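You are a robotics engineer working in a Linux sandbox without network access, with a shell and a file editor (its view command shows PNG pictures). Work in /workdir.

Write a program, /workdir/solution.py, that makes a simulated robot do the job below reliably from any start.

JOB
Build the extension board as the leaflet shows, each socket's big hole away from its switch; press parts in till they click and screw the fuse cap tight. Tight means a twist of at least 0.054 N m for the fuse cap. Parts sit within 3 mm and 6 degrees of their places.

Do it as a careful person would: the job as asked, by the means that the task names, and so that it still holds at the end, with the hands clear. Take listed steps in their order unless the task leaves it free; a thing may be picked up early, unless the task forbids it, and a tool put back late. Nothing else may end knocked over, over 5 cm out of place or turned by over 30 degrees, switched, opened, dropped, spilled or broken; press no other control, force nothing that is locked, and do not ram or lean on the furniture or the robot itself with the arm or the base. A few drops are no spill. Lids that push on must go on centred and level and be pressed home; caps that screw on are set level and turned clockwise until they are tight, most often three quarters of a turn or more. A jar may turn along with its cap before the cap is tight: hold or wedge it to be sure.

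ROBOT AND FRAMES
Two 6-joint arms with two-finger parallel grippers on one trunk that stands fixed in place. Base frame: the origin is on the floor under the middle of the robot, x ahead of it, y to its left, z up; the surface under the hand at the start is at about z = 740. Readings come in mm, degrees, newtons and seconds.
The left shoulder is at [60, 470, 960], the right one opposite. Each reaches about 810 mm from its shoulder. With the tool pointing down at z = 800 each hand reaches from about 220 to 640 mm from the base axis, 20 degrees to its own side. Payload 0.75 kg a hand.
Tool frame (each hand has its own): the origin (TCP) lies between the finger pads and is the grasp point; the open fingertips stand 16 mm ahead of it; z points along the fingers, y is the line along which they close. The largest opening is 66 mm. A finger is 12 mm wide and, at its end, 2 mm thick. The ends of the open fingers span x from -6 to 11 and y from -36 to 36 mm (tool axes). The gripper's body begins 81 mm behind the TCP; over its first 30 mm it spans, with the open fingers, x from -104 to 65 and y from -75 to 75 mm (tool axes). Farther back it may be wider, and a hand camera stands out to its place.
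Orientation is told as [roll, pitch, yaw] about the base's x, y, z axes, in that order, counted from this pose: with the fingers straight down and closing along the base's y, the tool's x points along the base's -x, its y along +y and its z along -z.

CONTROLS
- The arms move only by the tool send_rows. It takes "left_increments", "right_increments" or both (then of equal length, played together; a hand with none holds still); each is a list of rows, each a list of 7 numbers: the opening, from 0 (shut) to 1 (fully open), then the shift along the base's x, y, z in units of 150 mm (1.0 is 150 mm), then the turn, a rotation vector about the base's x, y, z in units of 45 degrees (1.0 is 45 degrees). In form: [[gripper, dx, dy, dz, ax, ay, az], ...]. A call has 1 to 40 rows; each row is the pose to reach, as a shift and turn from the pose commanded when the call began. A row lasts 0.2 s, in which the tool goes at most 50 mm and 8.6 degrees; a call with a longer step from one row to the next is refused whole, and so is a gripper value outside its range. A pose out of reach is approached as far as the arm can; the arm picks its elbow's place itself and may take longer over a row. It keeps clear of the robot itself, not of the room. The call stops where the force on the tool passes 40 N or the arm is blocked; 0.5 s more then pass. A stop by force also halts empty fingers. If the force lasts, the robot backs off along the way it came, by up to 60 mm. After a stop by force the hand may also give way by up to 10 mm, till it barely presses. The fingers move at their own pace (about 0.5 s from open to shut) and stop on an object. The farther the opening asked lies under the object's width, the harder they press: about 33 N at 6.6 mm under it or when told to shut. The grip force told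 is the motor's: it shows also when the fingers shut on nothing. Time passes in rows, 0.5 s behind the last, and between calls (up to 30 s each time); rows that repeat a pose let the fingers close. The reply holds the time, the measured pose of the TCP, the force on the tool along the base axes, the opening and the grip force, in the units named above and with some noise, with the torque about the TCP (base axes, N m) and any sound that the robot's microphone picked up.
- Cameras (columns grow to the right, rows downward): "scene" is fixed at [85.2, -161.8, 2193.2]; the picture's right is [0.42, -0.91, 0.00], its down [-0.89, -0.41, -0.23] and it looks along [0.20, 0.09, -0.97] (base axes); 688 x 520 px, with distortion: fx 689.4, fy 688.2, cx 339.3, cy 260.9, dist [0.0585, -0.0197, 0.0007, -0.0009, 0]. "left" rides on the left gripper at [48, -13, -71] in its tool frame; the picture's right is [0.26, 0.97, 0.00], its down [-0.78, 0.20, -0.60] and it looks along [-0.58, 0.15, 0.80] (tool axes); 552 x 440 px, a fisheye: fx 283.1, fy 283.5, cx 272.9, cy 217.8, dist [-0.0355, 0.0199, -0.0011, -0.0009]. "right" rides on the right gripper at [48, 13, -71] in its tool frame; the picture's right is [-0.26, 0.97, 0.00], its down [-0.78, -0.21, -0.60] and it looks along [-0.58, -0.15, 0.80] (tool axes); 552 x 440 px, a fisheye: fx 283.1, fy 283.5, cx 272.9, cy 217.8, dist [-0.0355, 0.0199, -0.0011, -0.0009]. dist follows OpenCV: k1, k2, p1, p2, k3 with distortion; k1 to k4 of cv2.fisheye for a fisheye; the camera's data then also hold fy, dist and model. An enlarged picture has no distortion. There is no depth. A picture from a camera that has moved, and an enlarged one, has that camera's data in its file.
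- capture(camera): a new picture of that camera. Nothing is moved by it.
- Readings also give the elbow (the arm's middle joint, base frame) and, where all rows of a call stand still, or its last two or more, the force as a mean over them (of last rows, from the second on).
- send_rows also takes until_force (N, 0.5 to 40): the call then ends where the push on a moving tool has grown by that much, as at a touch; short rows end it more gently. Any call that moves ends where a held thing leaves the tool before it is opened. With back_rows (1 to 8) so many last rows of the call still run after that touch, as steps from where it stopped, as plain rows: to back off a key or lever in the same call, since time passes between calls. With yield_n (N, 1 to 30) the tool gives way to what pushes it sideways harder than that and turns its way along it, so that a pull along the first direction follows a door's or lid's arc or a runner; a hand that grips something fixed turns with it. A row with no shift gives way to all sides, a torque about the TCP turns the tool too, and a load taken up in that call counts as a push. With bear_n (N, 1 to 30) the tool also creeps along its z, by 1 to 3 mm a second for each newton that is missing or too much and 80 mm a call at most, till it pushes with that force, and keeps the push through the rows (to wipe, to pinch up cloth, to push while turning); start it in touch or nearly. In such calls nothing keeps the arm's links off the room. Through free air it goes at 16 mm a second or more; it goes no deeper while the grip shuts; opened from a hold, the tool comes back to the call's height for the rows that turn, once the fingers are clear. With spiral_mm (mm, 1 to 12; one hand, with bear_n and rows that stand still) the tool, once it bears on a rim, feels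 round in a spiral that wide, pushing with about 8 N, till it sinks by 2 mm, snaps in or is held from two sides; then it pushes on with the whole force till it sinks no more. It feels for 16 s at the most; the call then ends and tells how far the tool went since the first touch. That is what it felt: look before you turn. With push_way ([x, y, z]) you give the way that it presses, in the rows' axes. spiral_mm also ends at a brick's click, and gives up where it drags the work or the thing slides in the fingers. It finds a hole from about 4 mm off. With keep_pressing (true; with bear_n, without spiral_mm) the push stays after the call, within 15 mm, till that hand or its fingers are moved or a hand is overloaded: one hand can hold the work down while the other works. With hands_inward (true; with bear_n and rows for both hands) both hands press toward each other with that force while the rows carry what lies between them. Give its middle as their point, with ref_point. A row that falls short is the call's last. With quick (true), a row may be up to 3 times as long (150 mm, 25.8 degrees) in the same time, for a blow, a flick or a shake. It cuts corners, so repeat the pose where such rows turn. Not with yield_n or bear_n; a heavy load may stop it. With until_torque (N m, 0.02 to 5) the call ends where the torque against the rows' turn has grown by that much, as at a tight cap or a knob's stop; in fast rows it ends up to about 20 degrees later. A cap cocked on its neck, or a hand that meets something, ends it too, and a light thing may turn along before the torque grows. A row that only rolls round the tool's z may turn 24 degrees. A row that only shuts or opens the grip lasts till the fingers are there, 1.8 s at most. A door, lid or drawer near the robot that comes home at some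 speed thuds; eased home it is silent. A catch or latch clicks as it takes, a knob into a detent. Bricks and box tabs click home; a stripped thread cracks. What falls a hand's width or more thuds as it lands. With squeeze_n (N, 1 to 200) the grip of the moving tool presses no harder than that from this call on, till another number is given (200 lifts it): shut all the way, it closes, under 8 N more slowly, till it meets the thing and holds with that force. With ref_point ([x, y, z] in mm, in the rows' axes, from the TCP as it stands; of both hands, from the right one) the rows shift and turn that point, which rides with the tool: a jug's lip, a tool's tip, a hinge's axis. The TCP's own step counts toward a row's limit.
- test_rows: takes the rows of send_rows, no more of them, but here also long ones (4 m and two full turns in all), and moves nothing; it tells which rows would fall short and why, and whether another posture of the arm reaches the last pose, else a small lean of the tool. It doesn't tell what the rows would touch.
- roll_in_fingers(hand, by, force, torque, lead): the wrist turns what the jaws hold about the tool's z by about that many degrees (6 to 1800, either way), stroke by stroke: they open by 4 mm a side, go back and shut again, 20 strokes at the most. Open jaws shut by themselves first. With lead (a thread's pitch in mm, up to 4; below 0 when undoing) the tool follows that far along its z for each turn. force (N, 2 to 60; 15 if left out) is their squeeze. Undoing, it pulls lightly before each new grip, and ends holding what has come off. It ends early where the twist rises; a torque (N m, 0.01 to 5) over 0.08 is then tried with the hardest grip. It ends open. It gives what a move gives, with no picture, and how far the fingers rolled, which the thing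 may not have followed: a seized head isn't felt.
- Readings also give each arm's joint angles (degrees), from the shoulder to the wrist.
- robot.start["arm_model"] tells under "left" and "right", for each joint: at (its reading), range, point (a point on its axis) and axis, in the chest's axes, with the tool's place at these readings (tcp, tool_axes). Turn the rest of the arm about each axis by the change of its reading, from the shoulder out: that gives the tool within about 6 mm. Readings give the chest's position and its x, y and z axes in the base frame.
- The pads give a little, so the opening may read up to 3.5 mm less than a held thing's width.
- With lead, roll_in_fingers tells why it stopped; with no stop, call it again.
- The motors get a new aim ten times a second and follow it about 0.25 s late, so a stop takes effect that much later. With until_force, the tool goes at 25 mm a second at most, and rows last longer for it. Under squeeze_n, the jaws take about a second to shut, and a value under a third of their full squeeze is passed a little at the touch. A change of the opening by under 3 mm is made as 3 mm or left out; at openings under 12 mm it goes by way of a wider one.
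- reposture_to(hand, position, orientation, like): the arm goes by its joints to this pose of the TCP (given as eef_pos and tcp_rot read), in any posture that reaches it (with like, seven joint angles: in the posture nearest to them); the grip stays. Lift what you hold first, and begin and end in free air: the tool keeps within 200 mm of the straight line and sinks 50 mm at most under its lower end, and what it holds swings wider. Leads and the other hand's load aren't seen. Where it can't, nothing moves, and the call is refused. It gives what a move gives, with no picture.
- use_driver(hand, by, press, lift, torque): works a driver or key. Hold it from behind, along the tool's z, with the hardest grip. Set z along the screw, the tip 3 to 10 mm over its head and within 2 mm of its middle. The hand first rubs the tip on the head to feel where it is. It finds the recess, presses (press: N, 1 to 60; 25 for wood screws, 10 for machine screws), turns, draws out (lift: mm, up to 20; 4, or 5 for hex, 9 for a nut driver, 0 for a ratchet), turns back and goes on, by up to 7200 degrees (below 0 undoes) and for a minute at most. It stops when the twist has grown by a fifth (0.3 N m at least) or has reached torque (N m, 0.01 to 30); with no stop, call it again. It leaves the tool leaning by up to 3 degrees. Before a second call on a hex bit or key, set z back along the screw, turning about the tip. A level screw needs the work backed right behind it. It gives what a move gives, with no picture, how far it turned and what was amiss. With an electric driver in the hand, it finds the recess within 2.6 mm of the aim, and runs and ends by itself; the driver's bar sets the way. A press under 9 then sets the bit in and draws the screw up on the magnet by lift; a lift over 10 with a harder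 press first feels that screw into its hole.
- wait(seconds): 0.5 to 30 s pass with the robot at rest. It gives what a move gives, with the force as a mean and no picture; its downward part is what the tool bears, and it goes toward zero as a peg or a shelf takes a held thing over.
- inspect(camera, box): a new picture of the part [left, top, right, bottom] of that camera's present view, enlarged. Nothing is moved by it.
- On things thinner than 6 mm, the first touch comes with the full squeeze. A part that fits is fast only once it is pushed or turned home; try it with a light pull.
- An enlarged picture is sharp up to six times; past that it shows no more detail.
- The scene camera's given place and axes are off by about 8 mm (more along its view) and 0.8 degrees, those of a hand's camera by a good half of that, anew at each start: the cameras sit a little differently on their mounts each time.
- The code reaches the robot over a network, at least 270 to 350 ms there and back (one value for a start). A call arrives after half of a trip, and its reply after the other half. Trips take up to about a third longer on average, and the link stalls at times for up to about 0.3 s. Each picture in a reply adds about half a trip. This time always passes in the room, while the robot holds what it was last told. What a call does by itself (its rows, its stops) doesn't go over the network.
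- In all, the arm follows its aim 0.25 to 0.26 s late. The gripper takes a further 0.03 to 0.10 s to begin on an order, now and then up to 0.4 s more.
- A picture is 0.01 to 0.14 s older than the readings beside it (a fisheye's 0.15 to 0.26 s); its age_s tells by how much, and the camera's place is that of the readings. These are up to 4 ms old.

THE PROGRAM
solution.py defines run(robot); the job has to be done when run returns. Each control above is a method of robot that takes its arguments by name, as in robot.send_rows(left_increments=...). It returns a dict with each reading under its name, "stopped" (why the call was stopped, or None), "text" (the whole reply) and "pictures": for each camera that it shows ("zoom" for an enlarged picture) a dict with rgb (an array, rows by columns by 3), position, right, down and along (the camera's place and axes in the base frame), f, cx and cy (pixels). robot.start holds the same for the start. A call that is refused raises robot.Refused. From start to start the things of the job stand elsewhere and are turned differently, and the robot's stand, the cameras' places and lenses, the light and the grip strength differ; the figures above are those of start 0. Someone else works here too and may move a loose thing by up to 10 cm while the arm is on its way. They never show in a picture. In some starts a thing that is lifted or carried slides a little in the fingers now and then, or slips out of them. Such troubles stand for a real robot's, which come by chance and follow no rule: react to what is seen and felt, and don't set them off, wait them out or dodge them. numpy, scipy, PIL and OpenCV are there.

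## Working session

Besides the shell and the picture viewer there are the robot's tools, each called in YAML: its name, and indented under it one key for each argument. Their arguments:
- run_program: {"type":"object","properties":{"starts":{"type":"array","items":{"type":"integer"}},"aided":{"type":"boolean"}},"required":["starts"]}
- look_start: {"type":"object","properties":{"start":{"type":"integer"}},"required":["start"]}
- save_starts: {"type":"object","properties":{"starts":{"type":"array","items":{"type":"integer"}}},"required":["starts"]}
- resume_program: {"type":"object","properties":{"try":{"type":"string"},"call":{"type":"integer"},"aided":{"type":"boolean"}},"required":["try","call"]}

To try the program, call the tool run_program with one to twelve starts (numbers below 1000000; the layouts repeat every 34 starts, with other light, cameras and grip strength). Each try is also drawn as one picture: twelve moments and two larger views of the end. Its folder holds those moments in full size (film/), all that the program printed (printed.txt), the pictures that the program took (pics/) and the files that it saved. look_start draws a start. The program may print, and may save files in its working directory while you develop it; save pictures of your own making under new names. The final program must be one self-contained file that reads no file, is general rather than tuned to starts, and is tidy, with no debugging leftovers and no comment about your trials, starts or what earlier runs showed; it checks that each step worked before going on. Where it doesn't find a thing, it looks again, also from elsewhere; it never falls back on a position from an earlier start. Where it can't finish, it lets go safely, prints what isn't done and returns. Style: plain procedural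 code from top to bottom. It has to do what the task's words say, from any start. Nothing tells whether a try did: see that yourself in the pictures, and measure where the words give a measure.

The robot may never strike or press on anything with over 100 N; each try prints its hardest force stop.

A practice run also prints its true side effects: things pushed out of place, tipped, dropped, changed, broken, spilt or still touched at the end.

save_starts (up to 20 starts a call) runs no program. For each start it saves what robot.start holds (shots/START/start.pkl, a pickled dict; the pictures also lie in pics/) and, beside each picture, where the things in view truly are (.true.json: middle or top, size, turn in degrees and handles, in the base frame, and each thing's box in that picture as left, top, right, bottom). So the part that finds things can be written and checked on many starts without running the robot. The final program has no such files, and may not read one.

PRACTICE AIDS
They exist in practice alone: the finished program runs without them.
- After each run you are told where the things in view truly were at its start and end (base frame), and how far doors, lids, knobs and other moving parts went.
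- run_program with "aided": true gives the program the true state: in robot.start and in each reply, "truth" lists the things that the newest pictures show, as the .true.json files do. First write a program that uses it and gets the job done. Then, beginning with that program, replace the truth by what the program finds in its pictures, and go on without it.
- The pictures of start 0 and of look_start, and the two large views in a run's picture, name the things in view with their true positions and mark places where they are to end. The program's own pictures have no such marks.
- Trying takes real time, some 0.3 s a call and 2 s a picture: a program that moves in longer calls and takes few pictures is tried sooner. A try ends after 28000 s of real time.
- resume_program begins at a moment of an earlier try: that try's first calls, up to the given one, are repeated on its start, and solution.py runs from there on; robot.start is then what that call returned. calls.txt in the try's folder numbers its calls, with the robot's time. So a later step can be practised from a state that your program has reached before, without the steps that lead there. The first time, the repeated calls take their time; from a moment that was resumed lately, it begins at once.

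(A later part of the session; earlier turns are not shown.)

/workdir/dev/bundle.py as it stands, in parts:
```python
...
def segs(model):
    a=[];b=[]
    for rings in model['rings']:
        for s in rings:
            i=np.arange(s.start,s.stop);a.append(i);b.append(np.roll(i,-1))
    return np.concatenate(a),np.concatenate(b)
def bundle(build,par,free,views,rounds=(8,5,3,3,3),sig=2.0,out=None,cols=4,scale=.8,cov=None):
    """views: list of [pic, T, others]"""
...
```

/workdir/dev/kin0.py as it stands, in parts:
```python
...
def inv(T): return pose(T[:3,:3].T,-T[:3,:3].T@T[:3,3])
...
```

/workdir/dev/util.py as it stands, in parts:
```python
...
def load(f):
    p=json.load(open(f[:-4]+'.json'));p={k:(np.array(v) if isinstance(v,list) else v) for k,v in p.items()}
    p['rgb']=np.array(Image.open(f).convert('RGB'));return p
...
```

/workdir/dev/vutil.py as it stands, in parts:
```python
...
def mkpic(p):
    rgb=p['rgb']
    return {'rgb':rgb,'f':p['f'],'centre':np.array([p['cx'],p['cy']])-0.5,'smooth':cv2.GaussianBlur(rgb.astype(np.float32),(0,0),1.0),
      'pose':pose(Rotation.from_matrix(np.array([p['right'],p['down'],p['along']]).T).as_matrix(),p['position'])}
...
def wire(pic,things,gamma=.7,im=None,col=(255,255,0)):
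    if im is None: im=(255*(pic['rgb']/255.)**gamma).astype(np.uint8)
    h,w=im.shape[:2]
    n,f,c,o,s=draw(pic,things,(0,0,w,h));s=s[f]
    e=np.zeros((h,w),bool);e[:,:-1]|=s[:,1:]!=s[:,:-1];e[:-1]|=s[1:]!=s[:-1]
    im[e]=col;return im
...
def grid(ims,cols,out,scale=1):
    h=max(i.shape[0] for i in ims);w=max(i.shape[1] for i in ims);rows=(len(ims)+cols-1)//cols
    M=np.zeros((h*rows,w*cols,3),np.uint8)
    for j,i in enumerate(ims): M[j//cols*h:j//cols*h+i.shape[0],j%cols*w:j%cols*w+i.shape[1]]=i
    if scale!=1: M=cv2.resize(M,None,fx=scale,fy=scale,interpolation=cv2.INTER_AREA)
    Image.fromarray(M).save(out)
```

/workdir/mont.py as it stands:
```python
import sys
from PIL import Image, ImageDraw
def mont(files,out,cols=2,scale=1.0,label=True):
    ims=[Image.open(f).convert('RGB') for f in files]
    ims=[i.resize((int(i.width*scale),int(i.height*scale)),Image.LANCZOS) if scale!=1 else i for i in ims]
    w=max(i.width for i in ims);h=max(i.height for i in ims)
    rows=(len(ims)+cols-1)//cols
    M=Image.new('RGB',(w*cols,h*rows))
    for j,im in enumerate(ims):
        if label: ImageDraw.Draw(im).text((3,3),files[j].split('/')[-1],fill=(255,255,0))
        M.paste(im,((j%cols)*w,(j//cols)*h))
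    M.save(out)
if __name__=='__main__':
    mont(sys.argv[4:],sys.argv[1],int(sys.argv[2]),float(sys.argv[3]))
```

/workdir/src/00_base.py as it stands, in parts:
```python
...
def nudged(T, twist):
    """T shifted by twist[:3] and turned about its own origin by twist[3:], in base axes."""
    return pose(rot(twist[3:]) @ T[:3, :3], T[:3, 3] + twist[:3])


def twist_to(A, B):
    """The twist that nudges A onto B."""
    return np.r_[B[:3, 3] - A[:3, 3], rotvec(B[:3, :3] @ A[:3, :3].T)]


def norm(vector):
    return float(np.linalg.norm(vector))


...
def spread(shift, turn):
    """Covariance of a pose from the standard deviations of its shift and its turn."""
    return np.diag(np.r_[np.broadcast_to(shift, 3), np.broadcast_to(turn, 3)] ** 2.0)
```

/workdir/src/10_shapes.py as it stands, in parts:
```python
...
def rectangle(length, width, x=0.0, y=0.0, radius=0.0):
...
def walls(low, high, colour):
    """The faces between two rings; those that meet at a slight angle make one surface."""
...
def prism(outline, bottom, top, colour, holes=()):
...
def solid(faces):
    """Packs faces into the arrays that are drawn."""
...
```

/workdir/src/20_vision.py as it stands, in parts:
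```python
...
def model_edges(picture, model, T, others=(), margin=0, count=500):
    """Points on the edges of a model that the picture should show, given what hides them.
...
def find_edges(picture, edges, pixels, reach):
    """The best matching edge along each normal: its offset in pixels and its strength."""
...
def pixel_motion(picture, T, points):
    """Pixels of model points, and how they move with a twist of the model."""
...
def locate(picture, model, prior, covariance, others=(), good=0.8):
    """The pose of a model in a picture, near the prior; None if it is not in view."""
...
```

run_program:
  starts: [0,2,6,13,27,30]
  aided: true

```text
start 0: the program ran to its end; ended at 237 s after 121 calls; force stops 0; side effects: none; picture: runs/007_start0/film.png
truly, at the start (base frame, mm): board shell middle [438.0, 24.0, 757.0], turned -91.0 degrees; earth rail middle [377.0, 322.0, 748.0], turned -67.0 degrees; neutral rail middle [305.0, 364.0, 748.0], turned 87.0 degrees; live rail middle [247.0, 272.0, 748.0], turned 89.0 degrees; surge guard middle [242.0, -253.0, 748.0], turned 26.0 degrees; grid frame middle [564.0, 444.0, 746.0], turned -69.0 degrees; socket module middle [594.0, 174.0, 754.0], turned 115.0 degrees; switch module middle [458.0, -195.0, 751.0], turned 3.0 degrees; socket module middle [311.0, 103.0, 754.0], turned -75.0 degrees; switch module middle [285.0, -402.0, 751.0], turned 12.0 degrees; socket module middle [333.0, 35.0, 754.0], turned 176.0 degrees; switch module middle [342.0, -306.0, 751.0], turned 134.0 degrees; socket module middle [325.0, -158.0, 754.0], turned 103.0 degrees; switch module middle [387.0, -382.0, 751.0], turned -23.0 degrees; charging module middle [303.0, -91.0, 751.0], turned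 -168.0 degrees; pilot lamp middle [556.0, 267.0, 747.0], turned 33.0 degrees
truly, at the end (base frame, mm): board shell middle [438.0, 24.0, 757.0], turned -91.0 degrees; earth rail middle [377.0, 322.0, 748.0], turned -67.0 degrees; neutral rail middle [305.0, 364.0, 748.0], turned 87.0 degrees; live rail middle [247.0, 272.0, 748.0], turned 89.0 degrees; cartridge fuse middle [596.0, -76.0, 760.0], turned -77.0 degrees; surge guard middle [242.0, -253.0, 748.0], turned 26.0 degrees; grid frame middle [564.0, 444.0, 746.0], turned -69.0 degrees; socket module middle [594.0, 174.0, 754.0], turned 115.0 degrees; switch module middle [458.0, -195.0, 751.0], turned 3.0 degrees; socket module middle [311.0, 103.0, 754.0], turned -75.0 degrees; switch module middle [285.0, -402.0, 751.0], turned 12.0 degrees; socket module middle [333.0, 35.0, 754.0], turned 176.0 degrees; switch module middle [342.0, -306.0, 751.0], turned 134.0 degrees; socket module middle [325.0, -158.0, 754.0], turned 103.0 degrees; switch module middle [387.0, -382.0, 751.0], turned -23.0 degrees; charging module middle [303.0, -91.0, 751.0], turned -168.0 degrees

start 2: the program ran to its end; ended at 246 s after 121 calls; force stops 0; side effects: none; picture: runs/007_start2/film.png
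truly, at the start (base frame, mm): board shell middle [435.0, 130.0, 757.0], turned -90.0 degrees; earth rail middle [456.0, 516.0, 748.0], turned -104.0 degrees; neutral rail middle [371.0, 472.0, 748.0], turned -102.0 degrees; live rail middle [292.0, 434.0, 748.0], turned -77.0 degrees; surge guard middle [268.0, 60.0, 748.0], turned -143.0 degrees; grid frame middle [608.0, 495.0, 746.0], turned -80.0 degrees; socket module middle [330.0, 250.0, 754.0], turned 134.0 degrees; switch module middle [395.0, -213.0, 751.0], turned 169.0 degrees; socket module middle [253.0, 154.0, 754.0], turned -78.0 degrees; switch module middle [345.0, 160.0, 751.0], turned 97.0 degrees; socket module middle [547.0, 249.0, 754.0], turned -90.0 degrees; switch module middle [377.0, -281.0, 751.0], turned -20.0 degrees; socket module middle [303.0, -13.0, 754.0], turned -87.0 degrees; switch module middle [253.0, -221.0, 751.0], turned -104.0 degrees; charging module middle [316.0, -258.0, 751.0], turned 28.0 degrees; pilot lamp middle [248.0, 280.0, 747.0], turned -157.0 degrees
truly, at the end (base frame, mm): board shell middle [435.0, 130.0, 757.0], turned -90.0 degrees; earth rail middle [456.0, 516.0, 748.0], turned -104.0 degrees; neutral rail middle [371.0, 472.0, 748.0], turned -102.0 degrees; live rail middle [292.0, 434.0, 748.0], turned -77.0 degrees; cartridge fuse middle [570.0, 22.0, 760.0], turned -83.0 degrees; surge guard middle [268.0, 60.0, 748.0], turned -143.0 degrees; grid frame middle [608.0, 495.0, 746.0], turned -80.0 degrees; socket module middle [330.0, 250.0, 754.0], turned 134.0 degrees; switch module middle [395.0, -213.0, 751.0], turned 169.0 degrees; socket module middle [253.0, 154.0, 754.0], turned -78.0 degrees; switch module middle [345.0, 160.0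, 751.0], turned 97.0 degrees; socket module middle [547.0, 249.0, 754.0], turned -90.0 degrees; switch module middle [377.0, -281.0, 751.0], turned -20.0 degrees; socket module middle [303.0, -13.0, 754.0], turned -87.0 degrees; switch module middle [253.0, -221.0, 751.0], turned -104.0 degrees; charging module middle [316.0, -258.0, 751.0], turned 28.0 degrees

start 6: the program ran to its end; ended at 253 s after 121 calls; force stops 0; side effects: none; picture: runs/007_start6/film.png
truly, at the start (base frame, mm): board shell middle [484.0, 135.0, 757.0], turned -93.0 degrees; earth rail middle [460.0, 439.0, 748.0], turned -98.0 degrees; neutral rail middle [373.0, 454.0, 748.0], turned -101.0 degrees; live rail middle [286.0, 447.0, 748.0], turned -86.0 degrees; cartridge fuse middle [606.0, 55.0, 760.0], turned -94.0 degrees; surge guard middle [656.0, -135.0, 748.0], turned -67.0 degrees; grid frame middle [613.0, 536.0, 746.0], turned -63.0 degrees; socket module middle [368.0, 242.0, 754.0], turned -170.0 degrees; switch module middle [432.0, -248.0, 751.0], turned 46.0 degrees; socket module middle [372.0, 154.0, 754.0], turned -78.0 degrees; switch module middle [308.0, -219.0, 751.0], turned -161.0 degrees; socket module middle [350.0, 73.0, 754.0], turned 97.0 degrees; switch module middle [390.0, -50.0, 751.0], turned -15.0 degrees; socket module middle [303.0, -35.0, 754.0], turned 68.0 degrees; switch module middle [523.0, -336.0, 751.0], turned -115.0 degrees; charging module middle [397.0, -318.0, 751.0], turned -85.0 degrees
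truly, at the end (base frame, mm): board shell middle [484.0, 135.0, 757.0], turned -93.0 degrees; earth rail middle [460.0, 439.0, 748.0], turned -98.0 degrees; neutral rail middle [373.0, 454.0, 748.0], turned -101.0 degrees; live rail middle [286.0, 447.0, 748.0], turned -86.0 degrees; cartridge fuse middle [606.0, 55.0, 760.0], turned -94.0 degrees; surge guard middle [656.0, -135.0, 748.0], turned -67.0 degrees; grid frame middle [613.0, 536.0, 746.0], turned -63.0 degrees; socket module middle [368.0, 242.0, 754.0], turned -170.0 degrees; switch module middle [432.0, -248.0, 751.0], turned 46.0 degrees; socket module middle [372.0, 154.0, 754.0], turned -78.0 degrees; switch module middle [308.0, -219.0, 751.0], turned -161.0 degrees; socket module middle [350.0, 73.0, 754.0], turned 97.0 degrees; switch module middle [390.0, -50.0, 751.0], turned -15.0 degrees; socket module middle [303.0, -35.0, 754.0], turned 68.0 degrees; switch module middle [523.0, -336.0, 751.0], turned -115.0 degrees; charging module middle [397.0, -318.0, 751.0], turned -85.0 degrees

start 13: the program ran to its end; ended at 252 s after 121 calls; force stops 0; side effects: none; picture: runs/007_start13/film.png
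truly, at the start (base frame, mm): board shell middle [445.0, 57.0, 757.0], turned -91.0 degrees; earth rail middle [369.0, 437.0, 748.0], turned 93.0 degrees; neutral rail middle [312.0, 446.0, 748.0], turned 80.0 degrees; live rail middle [243.0, 396.0, 748.0], turned -90.0 degrees; cartridge fuse middle [559.0, 110.0, 760.0], turned -101.0 degrees; surge guard middle [276.0, -333.0, 748.0], turned 137.0 degrees; grid frame middle [527.0, 412.0, 746.0], turned -94.0 degrees; socket module middle [313.0, 229.0, 754.0], turned -14.0 degrees; switch module middle [412.0, -248.0, 751.0], turned 15.0 degrees; socket module middle [342.0, 125.0, 754.0], turned -76.0 degrees; switch module middle [277.0, -429.0, 751.0], turned -77.0 degrees; socket module middle [271.0, 116.0, 754.0], turned 160.0 degrees; switch module middle [343.0, -248.0, 751.0], turned 179.0 degrees; socket module middle [370.0, -127.0, 754.0], turned 7.0 degrees; switch module middle [411.0, -352.0, 751.0], turned -134.0 degrees; charging module middle [321.0, 25.0, 751.0], turned 20.0 degrees
truly, at the end (base frame, mm): board shell middle [445.0, 57.0, 757.0], turned -91.0 degrees; earth rail middle [369.0, 437.0, 748.0], turned 93.0 degrees; neutral rail middle [312.0, 446.0, 748.0], turned 80.0 degrees; live rail middle [243.0, 396.0, 748.0], turned -90.0 degrees; cartridge fuse middle [559.0, 110.0, 760.0], turned -101.0 degrees; surge guard middle [276.0, -333.0, 748.0], turned 137.0 degrees; grid frame middle [527.0, 412.0, 746.0], turned -94.0 degrees; socket module middle [313.0, 229.0, 754.0], turned -14.0 degrees; switch module middle [412.0, -248.0, 751.0], turned 15.0 degrees; socket module middle [342.0, 125.0, 754.0], turned -76.0 degrees; switch module middle [277.0, -429.0, 751.0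], turned -77.0 degrees; socket module middle [271.0, 116.0, 754.0], turned 160.0 degrees; switch module middle [343.0, -248.0, 751.0], turned 179.0 degrees; socket module middle [370.0, -127.0, 754.0], turned 7.0 degrees; switch module middle [411.0, -352.0, 751.0], turned -134.0 degrees; charging module middle [321.0, 25.0, 751.0], turned 20.0 degrees

start 27: the program ran to its end; ended at 248 s after 121 calls; force stops 0; side effects: none; picture: runs/007_start27/film.png
truly, at the start (base frame, mm): board shell middle [439.0, 92.0, 757.0], turned -87.0 degrees; earth rail middle [417.0, 350.0, 748.0], turned 81.0 degrees; neutral rail middle [359.0, 411.0, 748.0], turned 89.0 degrees; live rail middle [275.0, 396.0, 748.0], turned 87.0 degrees; cartridge fuse middle [570.0, 32.0, 760.0], turned -78.0 degrees; surge guard middle [323.0, -344.0, 748.0], turned 171.0 degrees; grid frame middle [525.0, 482.0, 746.0], turned -95.0 degrees; socket module middle [329.0, 241.0, 754.0], turned -103.0 degrees; switch module middle [578.0, -140.0, 751.0], turned -112.0 degrees; socket module middle [250.0, 128.0, 754.0], turned 18.0 degrees; switch module middle [279.0, -240.0, 751.0], turned 149.0 degrees; socket module middle [308.0, 50.0, 754.0], turned 56.0 degrees; switch module middle [302.0, -25.0, 751.0], turned 143.0 degrees; socket module middle [393.0, -281.0, 754.0], turned -159.0 degrees; switch module middle [265.0, -94.0, 751.0], turned -102.0 degrees; charging module middle [359.0, -143.0, 751.0], turned 139.0 degrees
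truly, at the end (base frame, mm): board shell middle [439.0, 92.0, 757.0], turned -87.0 degrees; earth rail middle [417.0, 350.0, 748.0], turned 81.0 degrees; neutral rail middle [359.0, 411.0, 748.0], turned 89.0 degrees; live rail middle [275.0, 396.0, 748.0], turned 87.0 degrees; cartridge fuse middle [570.0, 32.0, 760.0], turned -78.0 degrees; surge guard middle [323.0, -344.0, 748.0], turned 171.0 degrees; grid frame middle [525.0, 482.0, 746.0], turned -95.0 degrees; socket module middle [329.0, 241.0, 754.0], turned -103.0 degrees; switch module middle [578.0, -140.0, 751.0], turned -112.0 degrees; socket module middle [250.0, 128.0, 754.0], turned 18.0 degrees; switch module middle [279.0, -240.0, 751.0], turned 149.0 degrees; socket module middle [308.0, 50.0, 754.0], turned 56.0 degrees; switch module middle [302.0, -25.0, 751.0], turned 143.0 degrees; socket module middle [393.0, -281.0, 754.0], turned -159.0 degrees; switch module middle [265.0, -94.0, 751.0], turned -102.0 degrees; charging module middle [359.0, -143.0, 751.0], turned 139.0 degrees

start 30: the program ran to its end; ended at 257 s after 121 calls; force stops 0; side effects: none; picture: runs/007_start30/film.png
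truly, at the start (base frame, mm): board shell middle [439.0, 66.0, 757.0], turned -89.0 degrees; earth rail middle [478.0, 344.0, 748.0], turned -86.0 degrees; neutral rail middle [409.0, 350.0, 748.0], turned -103.0 degrees; live rail middle [246.0, 367.0, 748.0], turned -77.0 degrees; surge guard middle [257.0, 9.0, 748.0], turned 38.0 degrees; grid frame middle [670.0, 428.0, 746.0], turned -4.0 degrees; socket module middle [300.0, 192.0, 754.0], turned 162.0 degrees; switch module middle [613.0, 111.0, 751.0], turned 50.0 degrees; socket module middle [283.0, 119.0, 754.0], turned -76.0 degrees; switch module middle [367.0, -211.0, 751.0], turned 176.0 degrees; socket module middle [335.0, -81.0, 754.0], turned 173.0 degrees; switch module middle [344.0, -304.0, 751.0], turned -41.0 degrees; socket module middle [313.0, -184.0, 754.0], turned 178.0 degrees; switch module middle [541.0, -47.0, 751.0], turned -38.0 degrees; charging module middle [271.0, -355.0, 751.0], turned 16.0 degrees; pilot lamp middle [310.0, 51.0, 747.0], turned -178.0 degrees
truly, at the end (base frame, mm): board shell middle [439.0, 66.0, 757.0], turned -89.0 degrees; earth rail middle [478.0, 344.0, 748.0], turned -86.0 degrees; neutral rail middle [409.0, 350.0, 748.0], turned -103.0 degrees; live rail middle [246.0, 367.0, 748.0], turned -77.0 degrees; cartridge fuse middle [539.0, 32.0, 760.0], turned -94.0 degrees; surge guard middle [257.0, 9.0, 748.0], turned 38.0 degrees; grid frame middle [670.0, 428.0, 746.0], turned -4.0 degrees; socket module middle [300.0, 192.0, 754.0], turned 162.0 degrees; switch module middle [613.0, 111.0, 751.0], turned 50.0 degrees; socket module middle [283.0, 119.0, 754.0], turned -76.0 degrees; switch module middle [367.0, -211.0, 751.0], turned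 176.0 degrees; socket module middle [335.0, -81.0, 754.0], turned 173.0 degrees; switch module middle [344.0, -304.0, 751.0], turned -41.0 degrees; socket module middle [313.0, -184.0, 754.0], turned 178.0 degrees; switch module middle [541.0, -47.0, 751.0], turned -38.0 degrees; charging module middle [271.0, -355.0, 751.0], turned 16.0 degrees
```

```bash
cd /workdir; ls -la --time-style=full-iso runs/007*/rec.pkl; F=($(ls runs/007_start0/pics/*zoom.png)); python3 mont.py v/a.png 3 1 ${F[@]:0:5} ${F[29]}
```

```text
-rw-r--r-- 1 agent agent 54123703 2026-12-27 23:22:30.479864961 +0000 runs/007_start0/rec.pkl
-rw-r--r-- 1 agent agent 54123703 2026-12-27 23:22:37.427864649 +0000 runs/007_start13/rec.pkl
-rw-r--r-- 1 agent agent 54123703 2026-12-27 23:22:38.719864591 +0000 runs/007_start2/rec.pkl
-rw-r--r-- 1 agent agent 54123703 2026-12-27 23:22:39.455864558 +0000 runs/007_start27/rec.pkl
-rw-r--r-- 1 agent agent 54123703 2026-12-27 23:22:35.343864743 +0000 runs/007_start30/rec.pkl
-rw-r--r-- 1 agent agent 54123703 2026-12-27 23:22:36.703864681 +0000 runs/007_start6/rec.pkl
```

View /workdir/v/a.png

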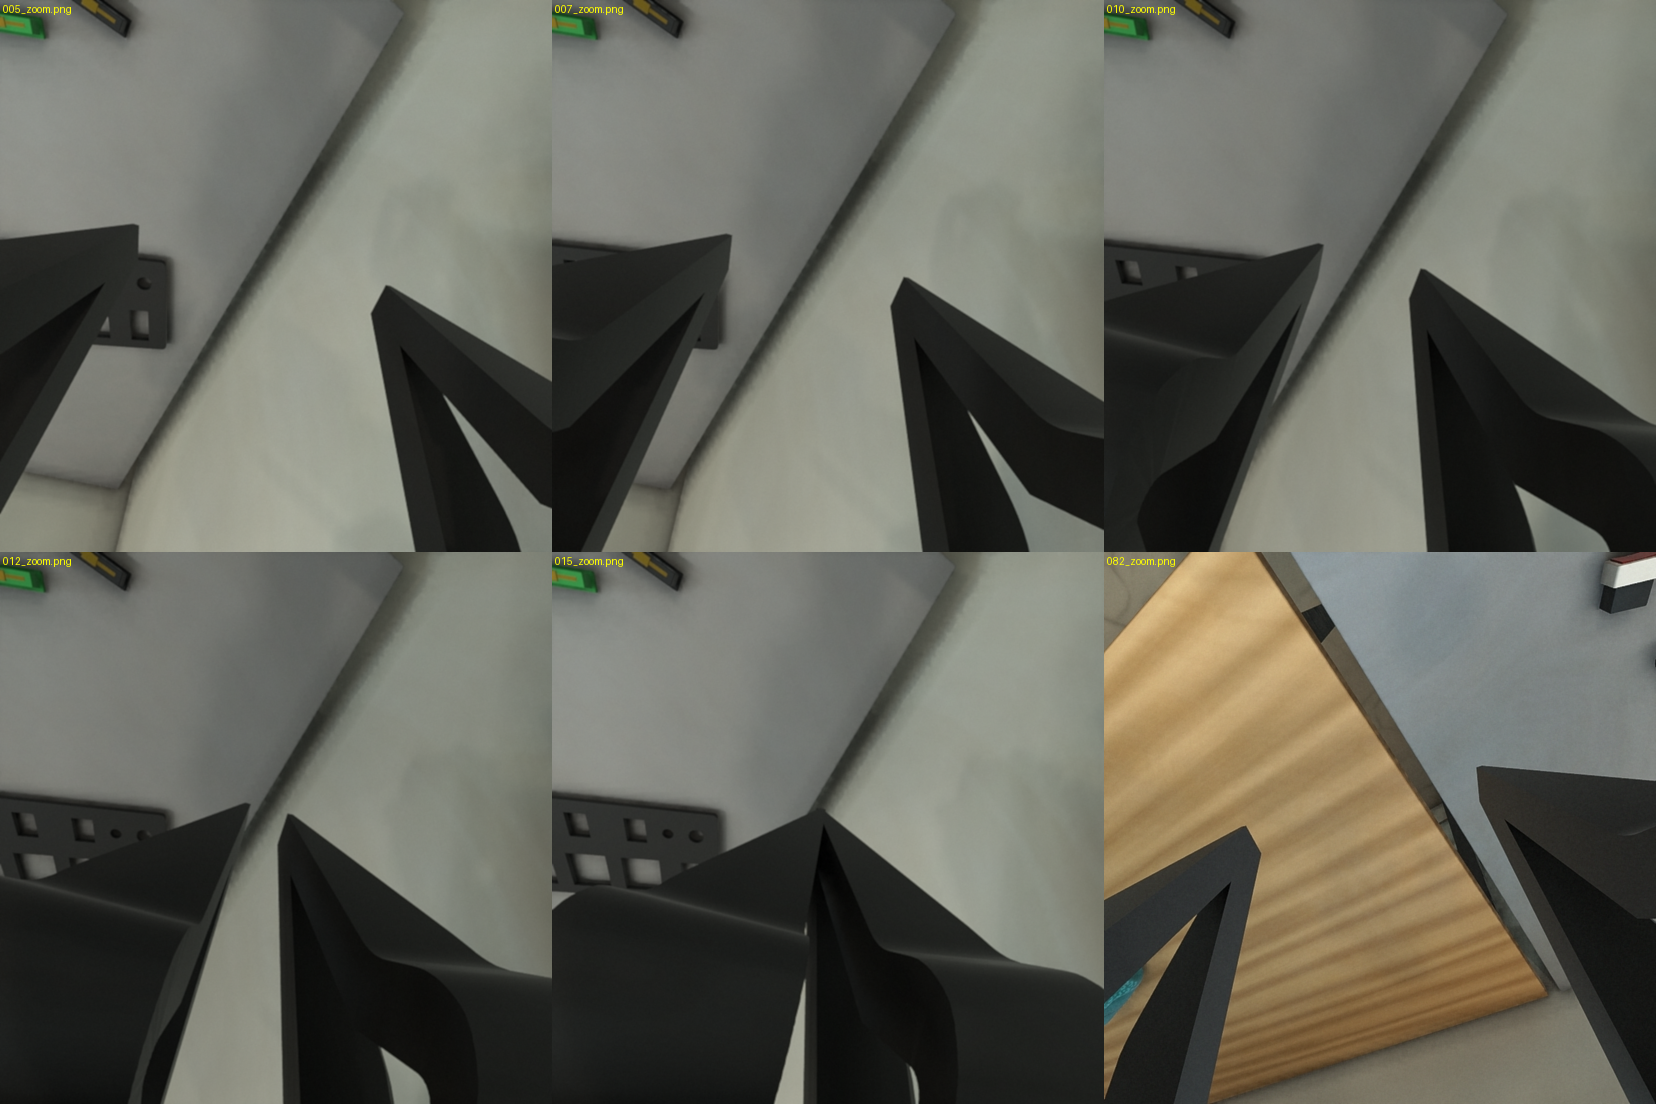

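```bash
cd /workdir; cat > dev/g3.py <<'EOF'
exec(open('dev/bundle.py').read())
def fingers(p,g):
    out=[]
    for s in (1,-1):
        def ring(x0,x1,y0,y1,z):
            a,b=sorted((s*(g/2+y0),s*(g/2+y1)));return np.array([(x1,b,z),(x0,b,z),(x0,a,z),(x1,a,z)])
        hi=ring(p['x0'],p['x1'],p['e0'],p['e0']+p['t'],16);lo=ring(p['X0'],p['X1'],p['e1'],p['T'],-14)
        out+=walls(lo,hi,'black')+[([hi],'black',True)]
    return out
par=dict(x0=-2,x1=9,e0=0,t=1.5,X0=-16,X1=13,e1=0,T=12)
groups=[]
for f in sorted(glob.glob('runs/007*/rec.pkl')):
    rec=pickle.load(open(f,'rb'))
    for h in HANDS:
        vs=[(mkpic(r[4]),r[2],r[5]) for r in rec if r[0]=='finger' and r[1]==h]
        for pic,T,g in vs: pic['pose']=inv(T)@pic['pose']
        groups.append([vs,np.eye(4),f,h])
print([v[2] for v in groups[0][0]],[v[2] for v in groups[1][0]])
C=spread(4,.6)
def hide(g): return [(solid(prism(rectangle(90,70,0,s*(g/2+30)),-60,-10,'black')),np.eye(4)) for s in (1,-1)][:0]
for G in groups:
    pic,_,g=G[0][1];G[1]=locate(pic,solid(fingers(par,g)),np.eye(4),C,good=.9)['pose']
free=list(par);p0=dict(par)
for reach in (10,8,6,4,3,3,2):
    n=len(free);H=np.eye(n)/9;gv=np.array([p0[k]-par[k] for k in free])/9;keep=[]
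    for G in groups:
        T=G[1];A=np.linalg.inv(C);ga=A@twist_to(T,np.eye(4));B=np.zeros((n,6))
        for pic,_,g in G[0][:4]:
            m=solid(fingers(par,g));a,b=segs(m);V=m['points']
            dV=np.array([(solid(fingers({**par,k:par[k]+.01},g))['points']-V)/.01 for k in free])
            e=model_edges(pic,m,T,count=1000);X=e['points']
            ok=(X[:,2]>-9)&(e['outside'][:,0]>100)
            e={k:(v[ok] if k!='length' else v) for k,v in e.items()};X=e['points']
            d=V[b]-V[a];t=np.clip(np.einsum('nsk,sk->ns',X[:,None]-V[a],d)/((d*d).sum(1)+1e-9),0,1)
            s=np.linalg.norm(V[a]+t[...,None]*d-X[:,None],axis=2).argmin(1);t=t[np.arange(len(s)),s];X=V[a[s]]+t[:,None]*d[s]
            px,mo=pixel_motion(pic,T,X);off,st,seen=find_edges(pic,e,px,reach)
            J=np.einsum('nk,nkj->nj',e['normals'],mo);dX=dV[:,a[s]]*(1-t)[:,None]+dV[:,b[s]]*t[:,None]
            K=np.einsum('nj,pnj->np',J[:,:3],dX@T[:3,:3].T);w=st*np.maximum(1-(off/(reach+.5))**2,0)**2*.3
            A+=J.T@(J*w[:,None]);ga+=J.T@(w*off);B+=K.T@(J*w[:,None]);H+=K.T@(K*w[:,None]);gv+=K.T@(w*off)
        H-=B@np.linalg.solve(A,B.T);gv-=B@np.linalg.solve(A,ga);keep.append((A,B,ga))
    dp=np.linalg.solve(H,gv)
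    for k,x in zip(free,dp): par[k]+=x
    for G,(A,B,ga) in zip(groups,keep): G[1]=nudged(G[1],np.linalg.solve(A,ga-B.T@dp))
print({k:round(float(v),2) for k,v in par.items()},np.sqrt(np.diag(np.linalg.inv(H))))
for G in groups:
    c=G[0][0][0]['pose'];print(G[2][8:16],G[3],twist_to(np.eye(4),G[1]),'cam',c[:3,3],(inv(G[1])@c)[:3,3])
grid([wire(pic,[(solid(fingers(par,g)),G[1])],.5) for G in (groups[2],groups[5]) for pic,_,g in G[0][:4]],4,'v/a.png',.8)
pickle.dump({(G[2],G[3]):G[1] for G in groups},open('dev/handeye.pkl','wb'))
EOF
time python3 dev/g3.py
```

```text
[66.1, 46.0, 25.8, 9.9, 0.0] [66.1, 46.0, 25.8, 9.9, 0.0]
{'x0': -2.18, 'x1': 7.76, 'e0': -0.03, 't': 1.66, 'X0': -13.38, 'X1': 13.51, 'e1': 3.1, 'T': 15.62} [0.92 0.92 0.01 0.06 0.92 0.92 0.03 0.12]
_start0/ left [ 0.72 -1.46 -1.94  0.37  0.34  0.3 ] cam [ 49.26 -12.12 -69.89] [ 48.88 -11.36 -67.58]
_start0/ right [ 0.83 -2.94  4.65 -0.74  0.19 -0.61] cam [ 47.56  13.27 -70.3 ] [ 46.79  17.68 -74.57]
_start13 left [-2.66  2.13  2.15 -2.82 -0.1  -4.05] cam [ 47.66 -12.43 -69.87] [ 50.98  -7.42 -72.65]
_start13 right [ 4.3   0.03  1.96  0.09 -0.21 -0.17] cam [ 48.29  12.1  -70.53] [ 43.68  12.09 -72.67]
_start2/ left [-1.26 -3.59  9.   -0.06 -0.4  -0.14] cam [ 49.06 -12.96 -70.2 ] [ 49.79  -9.17 -79.55]
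_start2/ right [ 6.39  3.89 -3.4  -0.87 -0.5  -0.34] cam [ 47.9   13.42 -70.16] [ 40.87  10.79 -66.96]
_start27 left [-5.64  0.04  5.05  2.61  1.09  0.45] cam [ 47.4  -13.14 -67.82] [ 54.3  -16.88 -71.16]
_start27 right [-2.9   0.67 -1.52 -0.01 -0.17 -0.17] cam [ 48.28  13.41 -70.61] [ 50.93  12.9  -69.25]
_start30 left [ 4.1  -2.55  6.16  0.15  0.05  0.62] cam [ 47.87 -14.13 -69.01] [ 43.71 -12.25 -75.1 ]
_start30 right [-0.06  1.78 -1.53 -0.21 -0.38 -0.53] cam [ 48.79  12.63 -70.78] [ 48.29  11.54 -69.53]
_start6/ left [ 2.46  1.44  0.84 -0.31 -0.07 -0.06] cam [ 47.18 -13.36 -69.92] [ 44.64 -14.37 -70.9 ]
_start6/ right [-2.98 -0.85  1.28 -0.29  0.12 -0.69] cam [ 48.36  12.47 -70.39] [ 51.32  14.31 -71.49]
real	0m10.095s
user	0m9.879s
sys	0m0.396s
```

View /workdir/v/a.png

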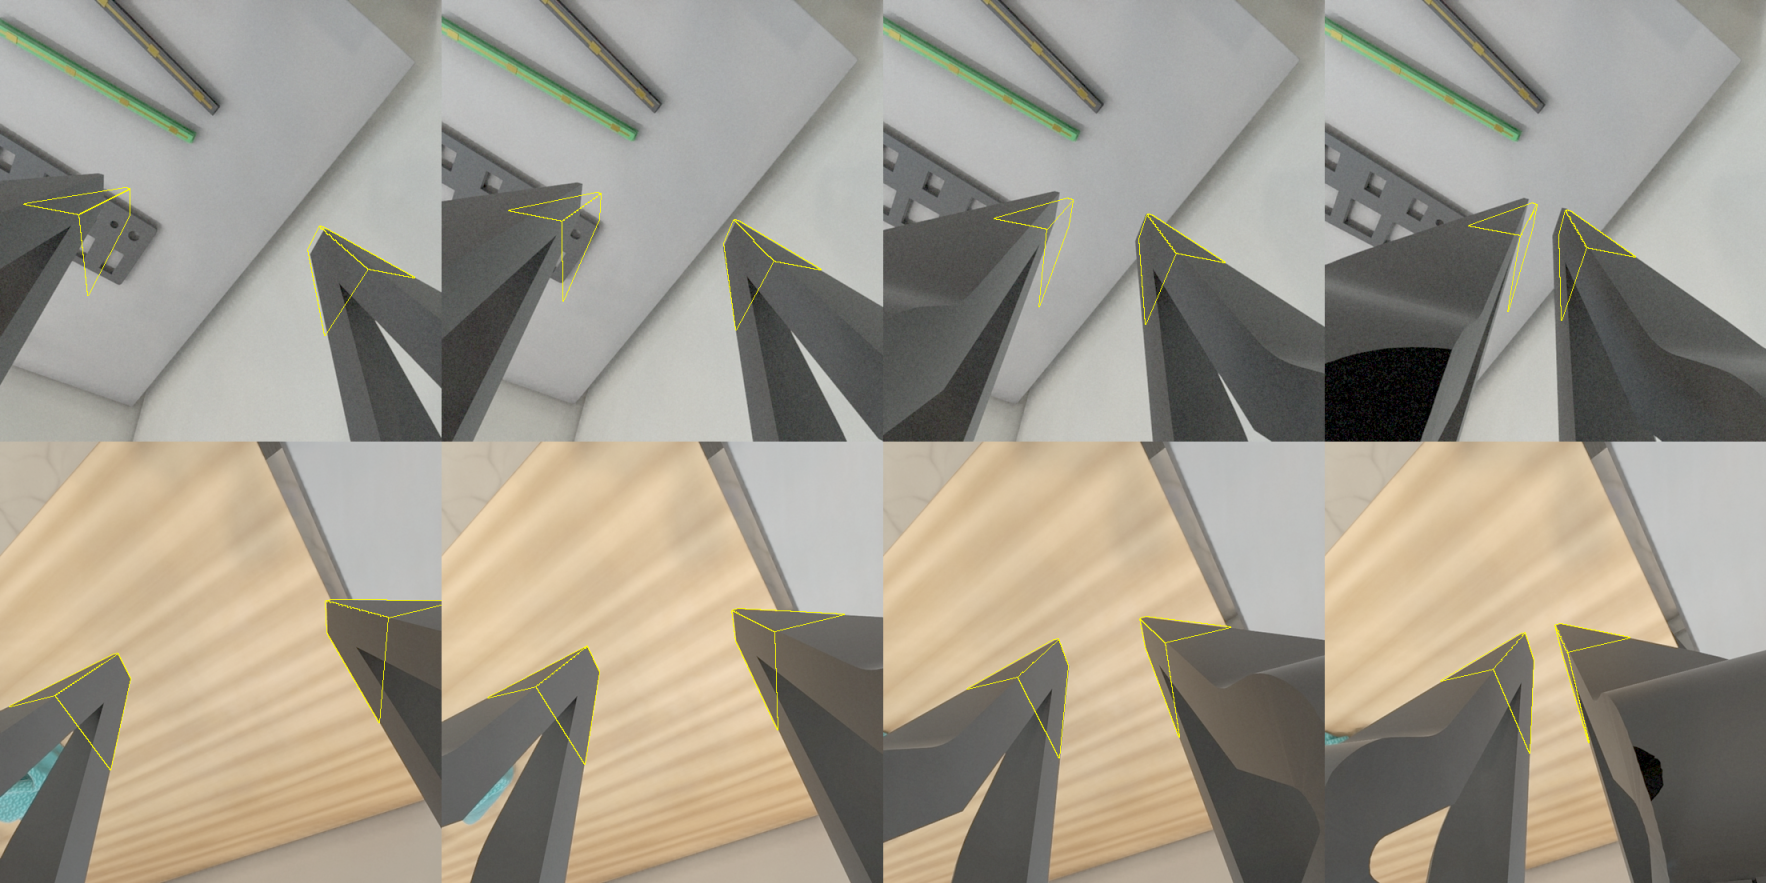

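```bash
cd /workdir; ls; ls dev src runs; wc -l src/* dev/*.py; cat src/00_base.py src/10_shapes.py
```

```text
dev
mont.py
pics
runs
shots
solution.py
src
start0
v
dev:
an1.py
bundle.py
e1.py
e2.py
e3.py
e4.py
g1.py
g2.py
g3.py
handeye.pkl
kin0.py
t1.py
util.py
vutil.py

runs:
003_start0
004_start0
004_start1
005_start0
006_start0
007_start0
007_start13
007_start2
007_start27
007_start30
007_start6

src:
00_base.py
10_shapes.py
20_vision.py
  105 src/00_base.py
   74 src/10_shapes.py
  241 src/20_vision.py
   12 dev/an1.py
   54 dev/bundle.py
   16 dev/e1.py
   36 dev/e2.py
   30 dev/e3.py
   30 dev/e4.py
   26 dev/g1.py
   42 dev/g2.py
   48 dev/g3.py
   98 dev/kin0.py
   11 dev/t1.py
   21 dev/util.py
   45 dev/vutil.py
  889 total
"""Builds the extension board with two arms.

Every part is found by fitting a small solid model to enlarged pictures. The scene camera
gives the map of the table; the hand cameras guide each grasp and each insertion.
Lengths are in mm, angles in degrees, and poses are 4 x 4 matrices in the base frame.
"""
import cv2
import numpy as np
from scipy.spatial.transform import Rotation

cv2.setNumThreads(1)

DEG = np.pi / 180
TABLE = 740.0
HANDS = ("left", "right")
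UP = np.array([0.0, 0.0, 1.0])


# ---------------------------------------------------------------- poses

def rot(vector):
    """Rotation matrix of a rotation vector in degrees."""
    return cv2.Rodrigues(np.asarray(vector, float) * DEG)[0]


def rotvec(R):
    return Rotation.from_matrix(R).as_rotvec() / DEG


def rx(angle):
    return rot((angle, 0, 0))


def ry(angle):
    return rot((0, angle, 0))


def rz(angle):
    return rot((0, 0, angle))


def pose(R=np.eye(3), p=(0, 0, 0)):
    T = np.eye(4)
    T[:3, :3], T[:3, 3] = R, p
    return T


def at(x, y, z, yaw=0.0):
    return pose(rz(yaw), (x, y, z))


def inv(T):
    return pose(T[:3, :3].T, -T[:3, :3].T @ T[:3, 3])


def apply(T, points):
    return np.asarray(points, float) @ T[:3, :3].T + T[:3, 3]


def shifted(T, shift):
    return pose(T[:3, :3], T[:3, 3] + shift)


def raised(T, height):
    return shifted(T, UP * height)


def nudged(T, twist):
    """T shifted by twist[:3] and turned about its own origin by twist[3:], in base axes."""
    return pose(rot(twist[3:]) @ T[:3, :3], T[:3, 3] + twist[:3])


def twist_to(A, B):
    """The twist that nudges A onto B."""
    return np.r_[B[:3, 3] - A[:3, 3], rotvec(B[:3, :3] @ A[:3, :3].T)]


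def norm(vector):
    return float(np.linalg.norm(vector))


def angle_between(a, b):
    return np.arctan2(norm(np.cross(a, b)), np.dot(a, b)) / DEG


def wrap(angle):
    return (angle + 180) % 360 - 180


def heading(vector):
    return np.arctan2(vector[1], vector[0]) / DEG


def lever(offset):
    """Carries a twist about one point over to a point that lies at this offset from it."""
    L = np.eye(6)
    L[:3, 3:] = np.cross(np.eye(3), offset).T * DEG
    return L


def spread(shift, turn):
    """Covariance of a pose from the standard deviations of its shift and its turn."""
    return np.diag(np.r_[np.broadcast_to(shift, 3), np.broadcast_to(turn, 3)] ** 2.0)


# ---------------------------------------------------------------- solid models

NEAR = 12.0
COLOURS = {name: np.array(rgb, float) for name, rgb in {
    "table": (125, 125, 123), "white": (225, 223, 213), "ivory": (205, 200, 186),
    "grey": (135, 138, 143), "dark": (48, 50, 53), "black": (28, 28, 28), "steel": (170, 168, 165),
    "red": (200, 38, 35), "rocker": (165, 40, 38), "green": (50, 160, 65), "blue": (55, 115, 205),
    "orange": (230, 120, 35), "brass": (150, 115, 25), "wood": (190, 135, 80)}.items()}
OPPONENT = np.array([[0.58, 1.0, 0.6], [0.58, -1.0, 0.6], [0.58, 0.0, -1.2]], np.float32)


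def rectangle(length, width, x=0.0, y=0.0, radius=0.0):
    corners = []
    for k, (sx, sy) in enumerate(((1, 1), (-1, 1), (-1, -1), (1, -1))):
        for angle in np.linspace(0, 90, 4 if radius > 2 else 2) if radius else (0,):
            corners.append((x + sx * (length / 2 - radius) + radius * np.cos((90 * k + angle) * DEG),
                            y + sy * (width / 2 - radius) + radius * np.sin((90 * k + angle) * DEG)))
    return np.array(corners)


def circle(diameter, x=0.0, y=0.0):
    angles = np.arange(24) * 15 * DEG
    return np.c_[np.cos(angles), np.sin(angles)] * diameter * 0.503 + (x, y)


def level(outline, z):
    return np.c_[outline, np.full(len(outline), z)]


def patch(outline, z, colour):
    """A printed mark: one face that looks upward. A face is (rings, colour, starts a surface)."""
    return [([level(outline, z + 0.1)], colour, True)]


def walls(low, high, colour):
    """The faces between two rings; those that meet at a slight angle make one surface."""
    faces = []
    for k in range(len(low)):
        j = (k + 1) % len(low)
        corner = angle_between(low[k] - low[k - 1], low[j] - low[k]) > 35
        faces.append(([np.array([low[k], low[j], high[j], high[k]])], colour, corner or k == 0))
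    return faces


def prism(outline, bottom, top, colour, holes=()):
    rings = [outline] + [hole[::-1] for hole in holes]
    faces = [([level(ring, top) for ring in rings], colour, True),
             ([level(ring[::-1], bottom) for ring in rings], colour, True)]
    for ring in rings:
        faces += walls(level(ring, bottom), level(ring, top), colour)
    return faces


def placed(faces, T):
    return [([apply(T, ring) for ring in rings], colour, new) for rings, colour, new in faces]


def solid(faces):
    """Packs faces into the arrays that are drawn."""
    points, slices, normals, count = [], [], [], 0
    for rings, _, _ in faces:
        normal = np.cross(rings[0], np.roll(rings[0], -1, 0)).sum(0)
        normals.append(normal / norm(normal))
        slices.append([])
        for ring in rings:
            slices[-1].append(slice(count, count + len(ring)))
            points.append(ring)
            count += len(ring)
    return {"points": np.vstack(points), "rings": slices, "normals": np.array(normals),
            "starts": np.array([rings[0].start for rings in slices]),
            "colours": np.array([COLOURS[colour] for _, colour, _ in faces]),
            "surfaces": np.cumsum([new for _, _, new in faces]) - 1}
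```

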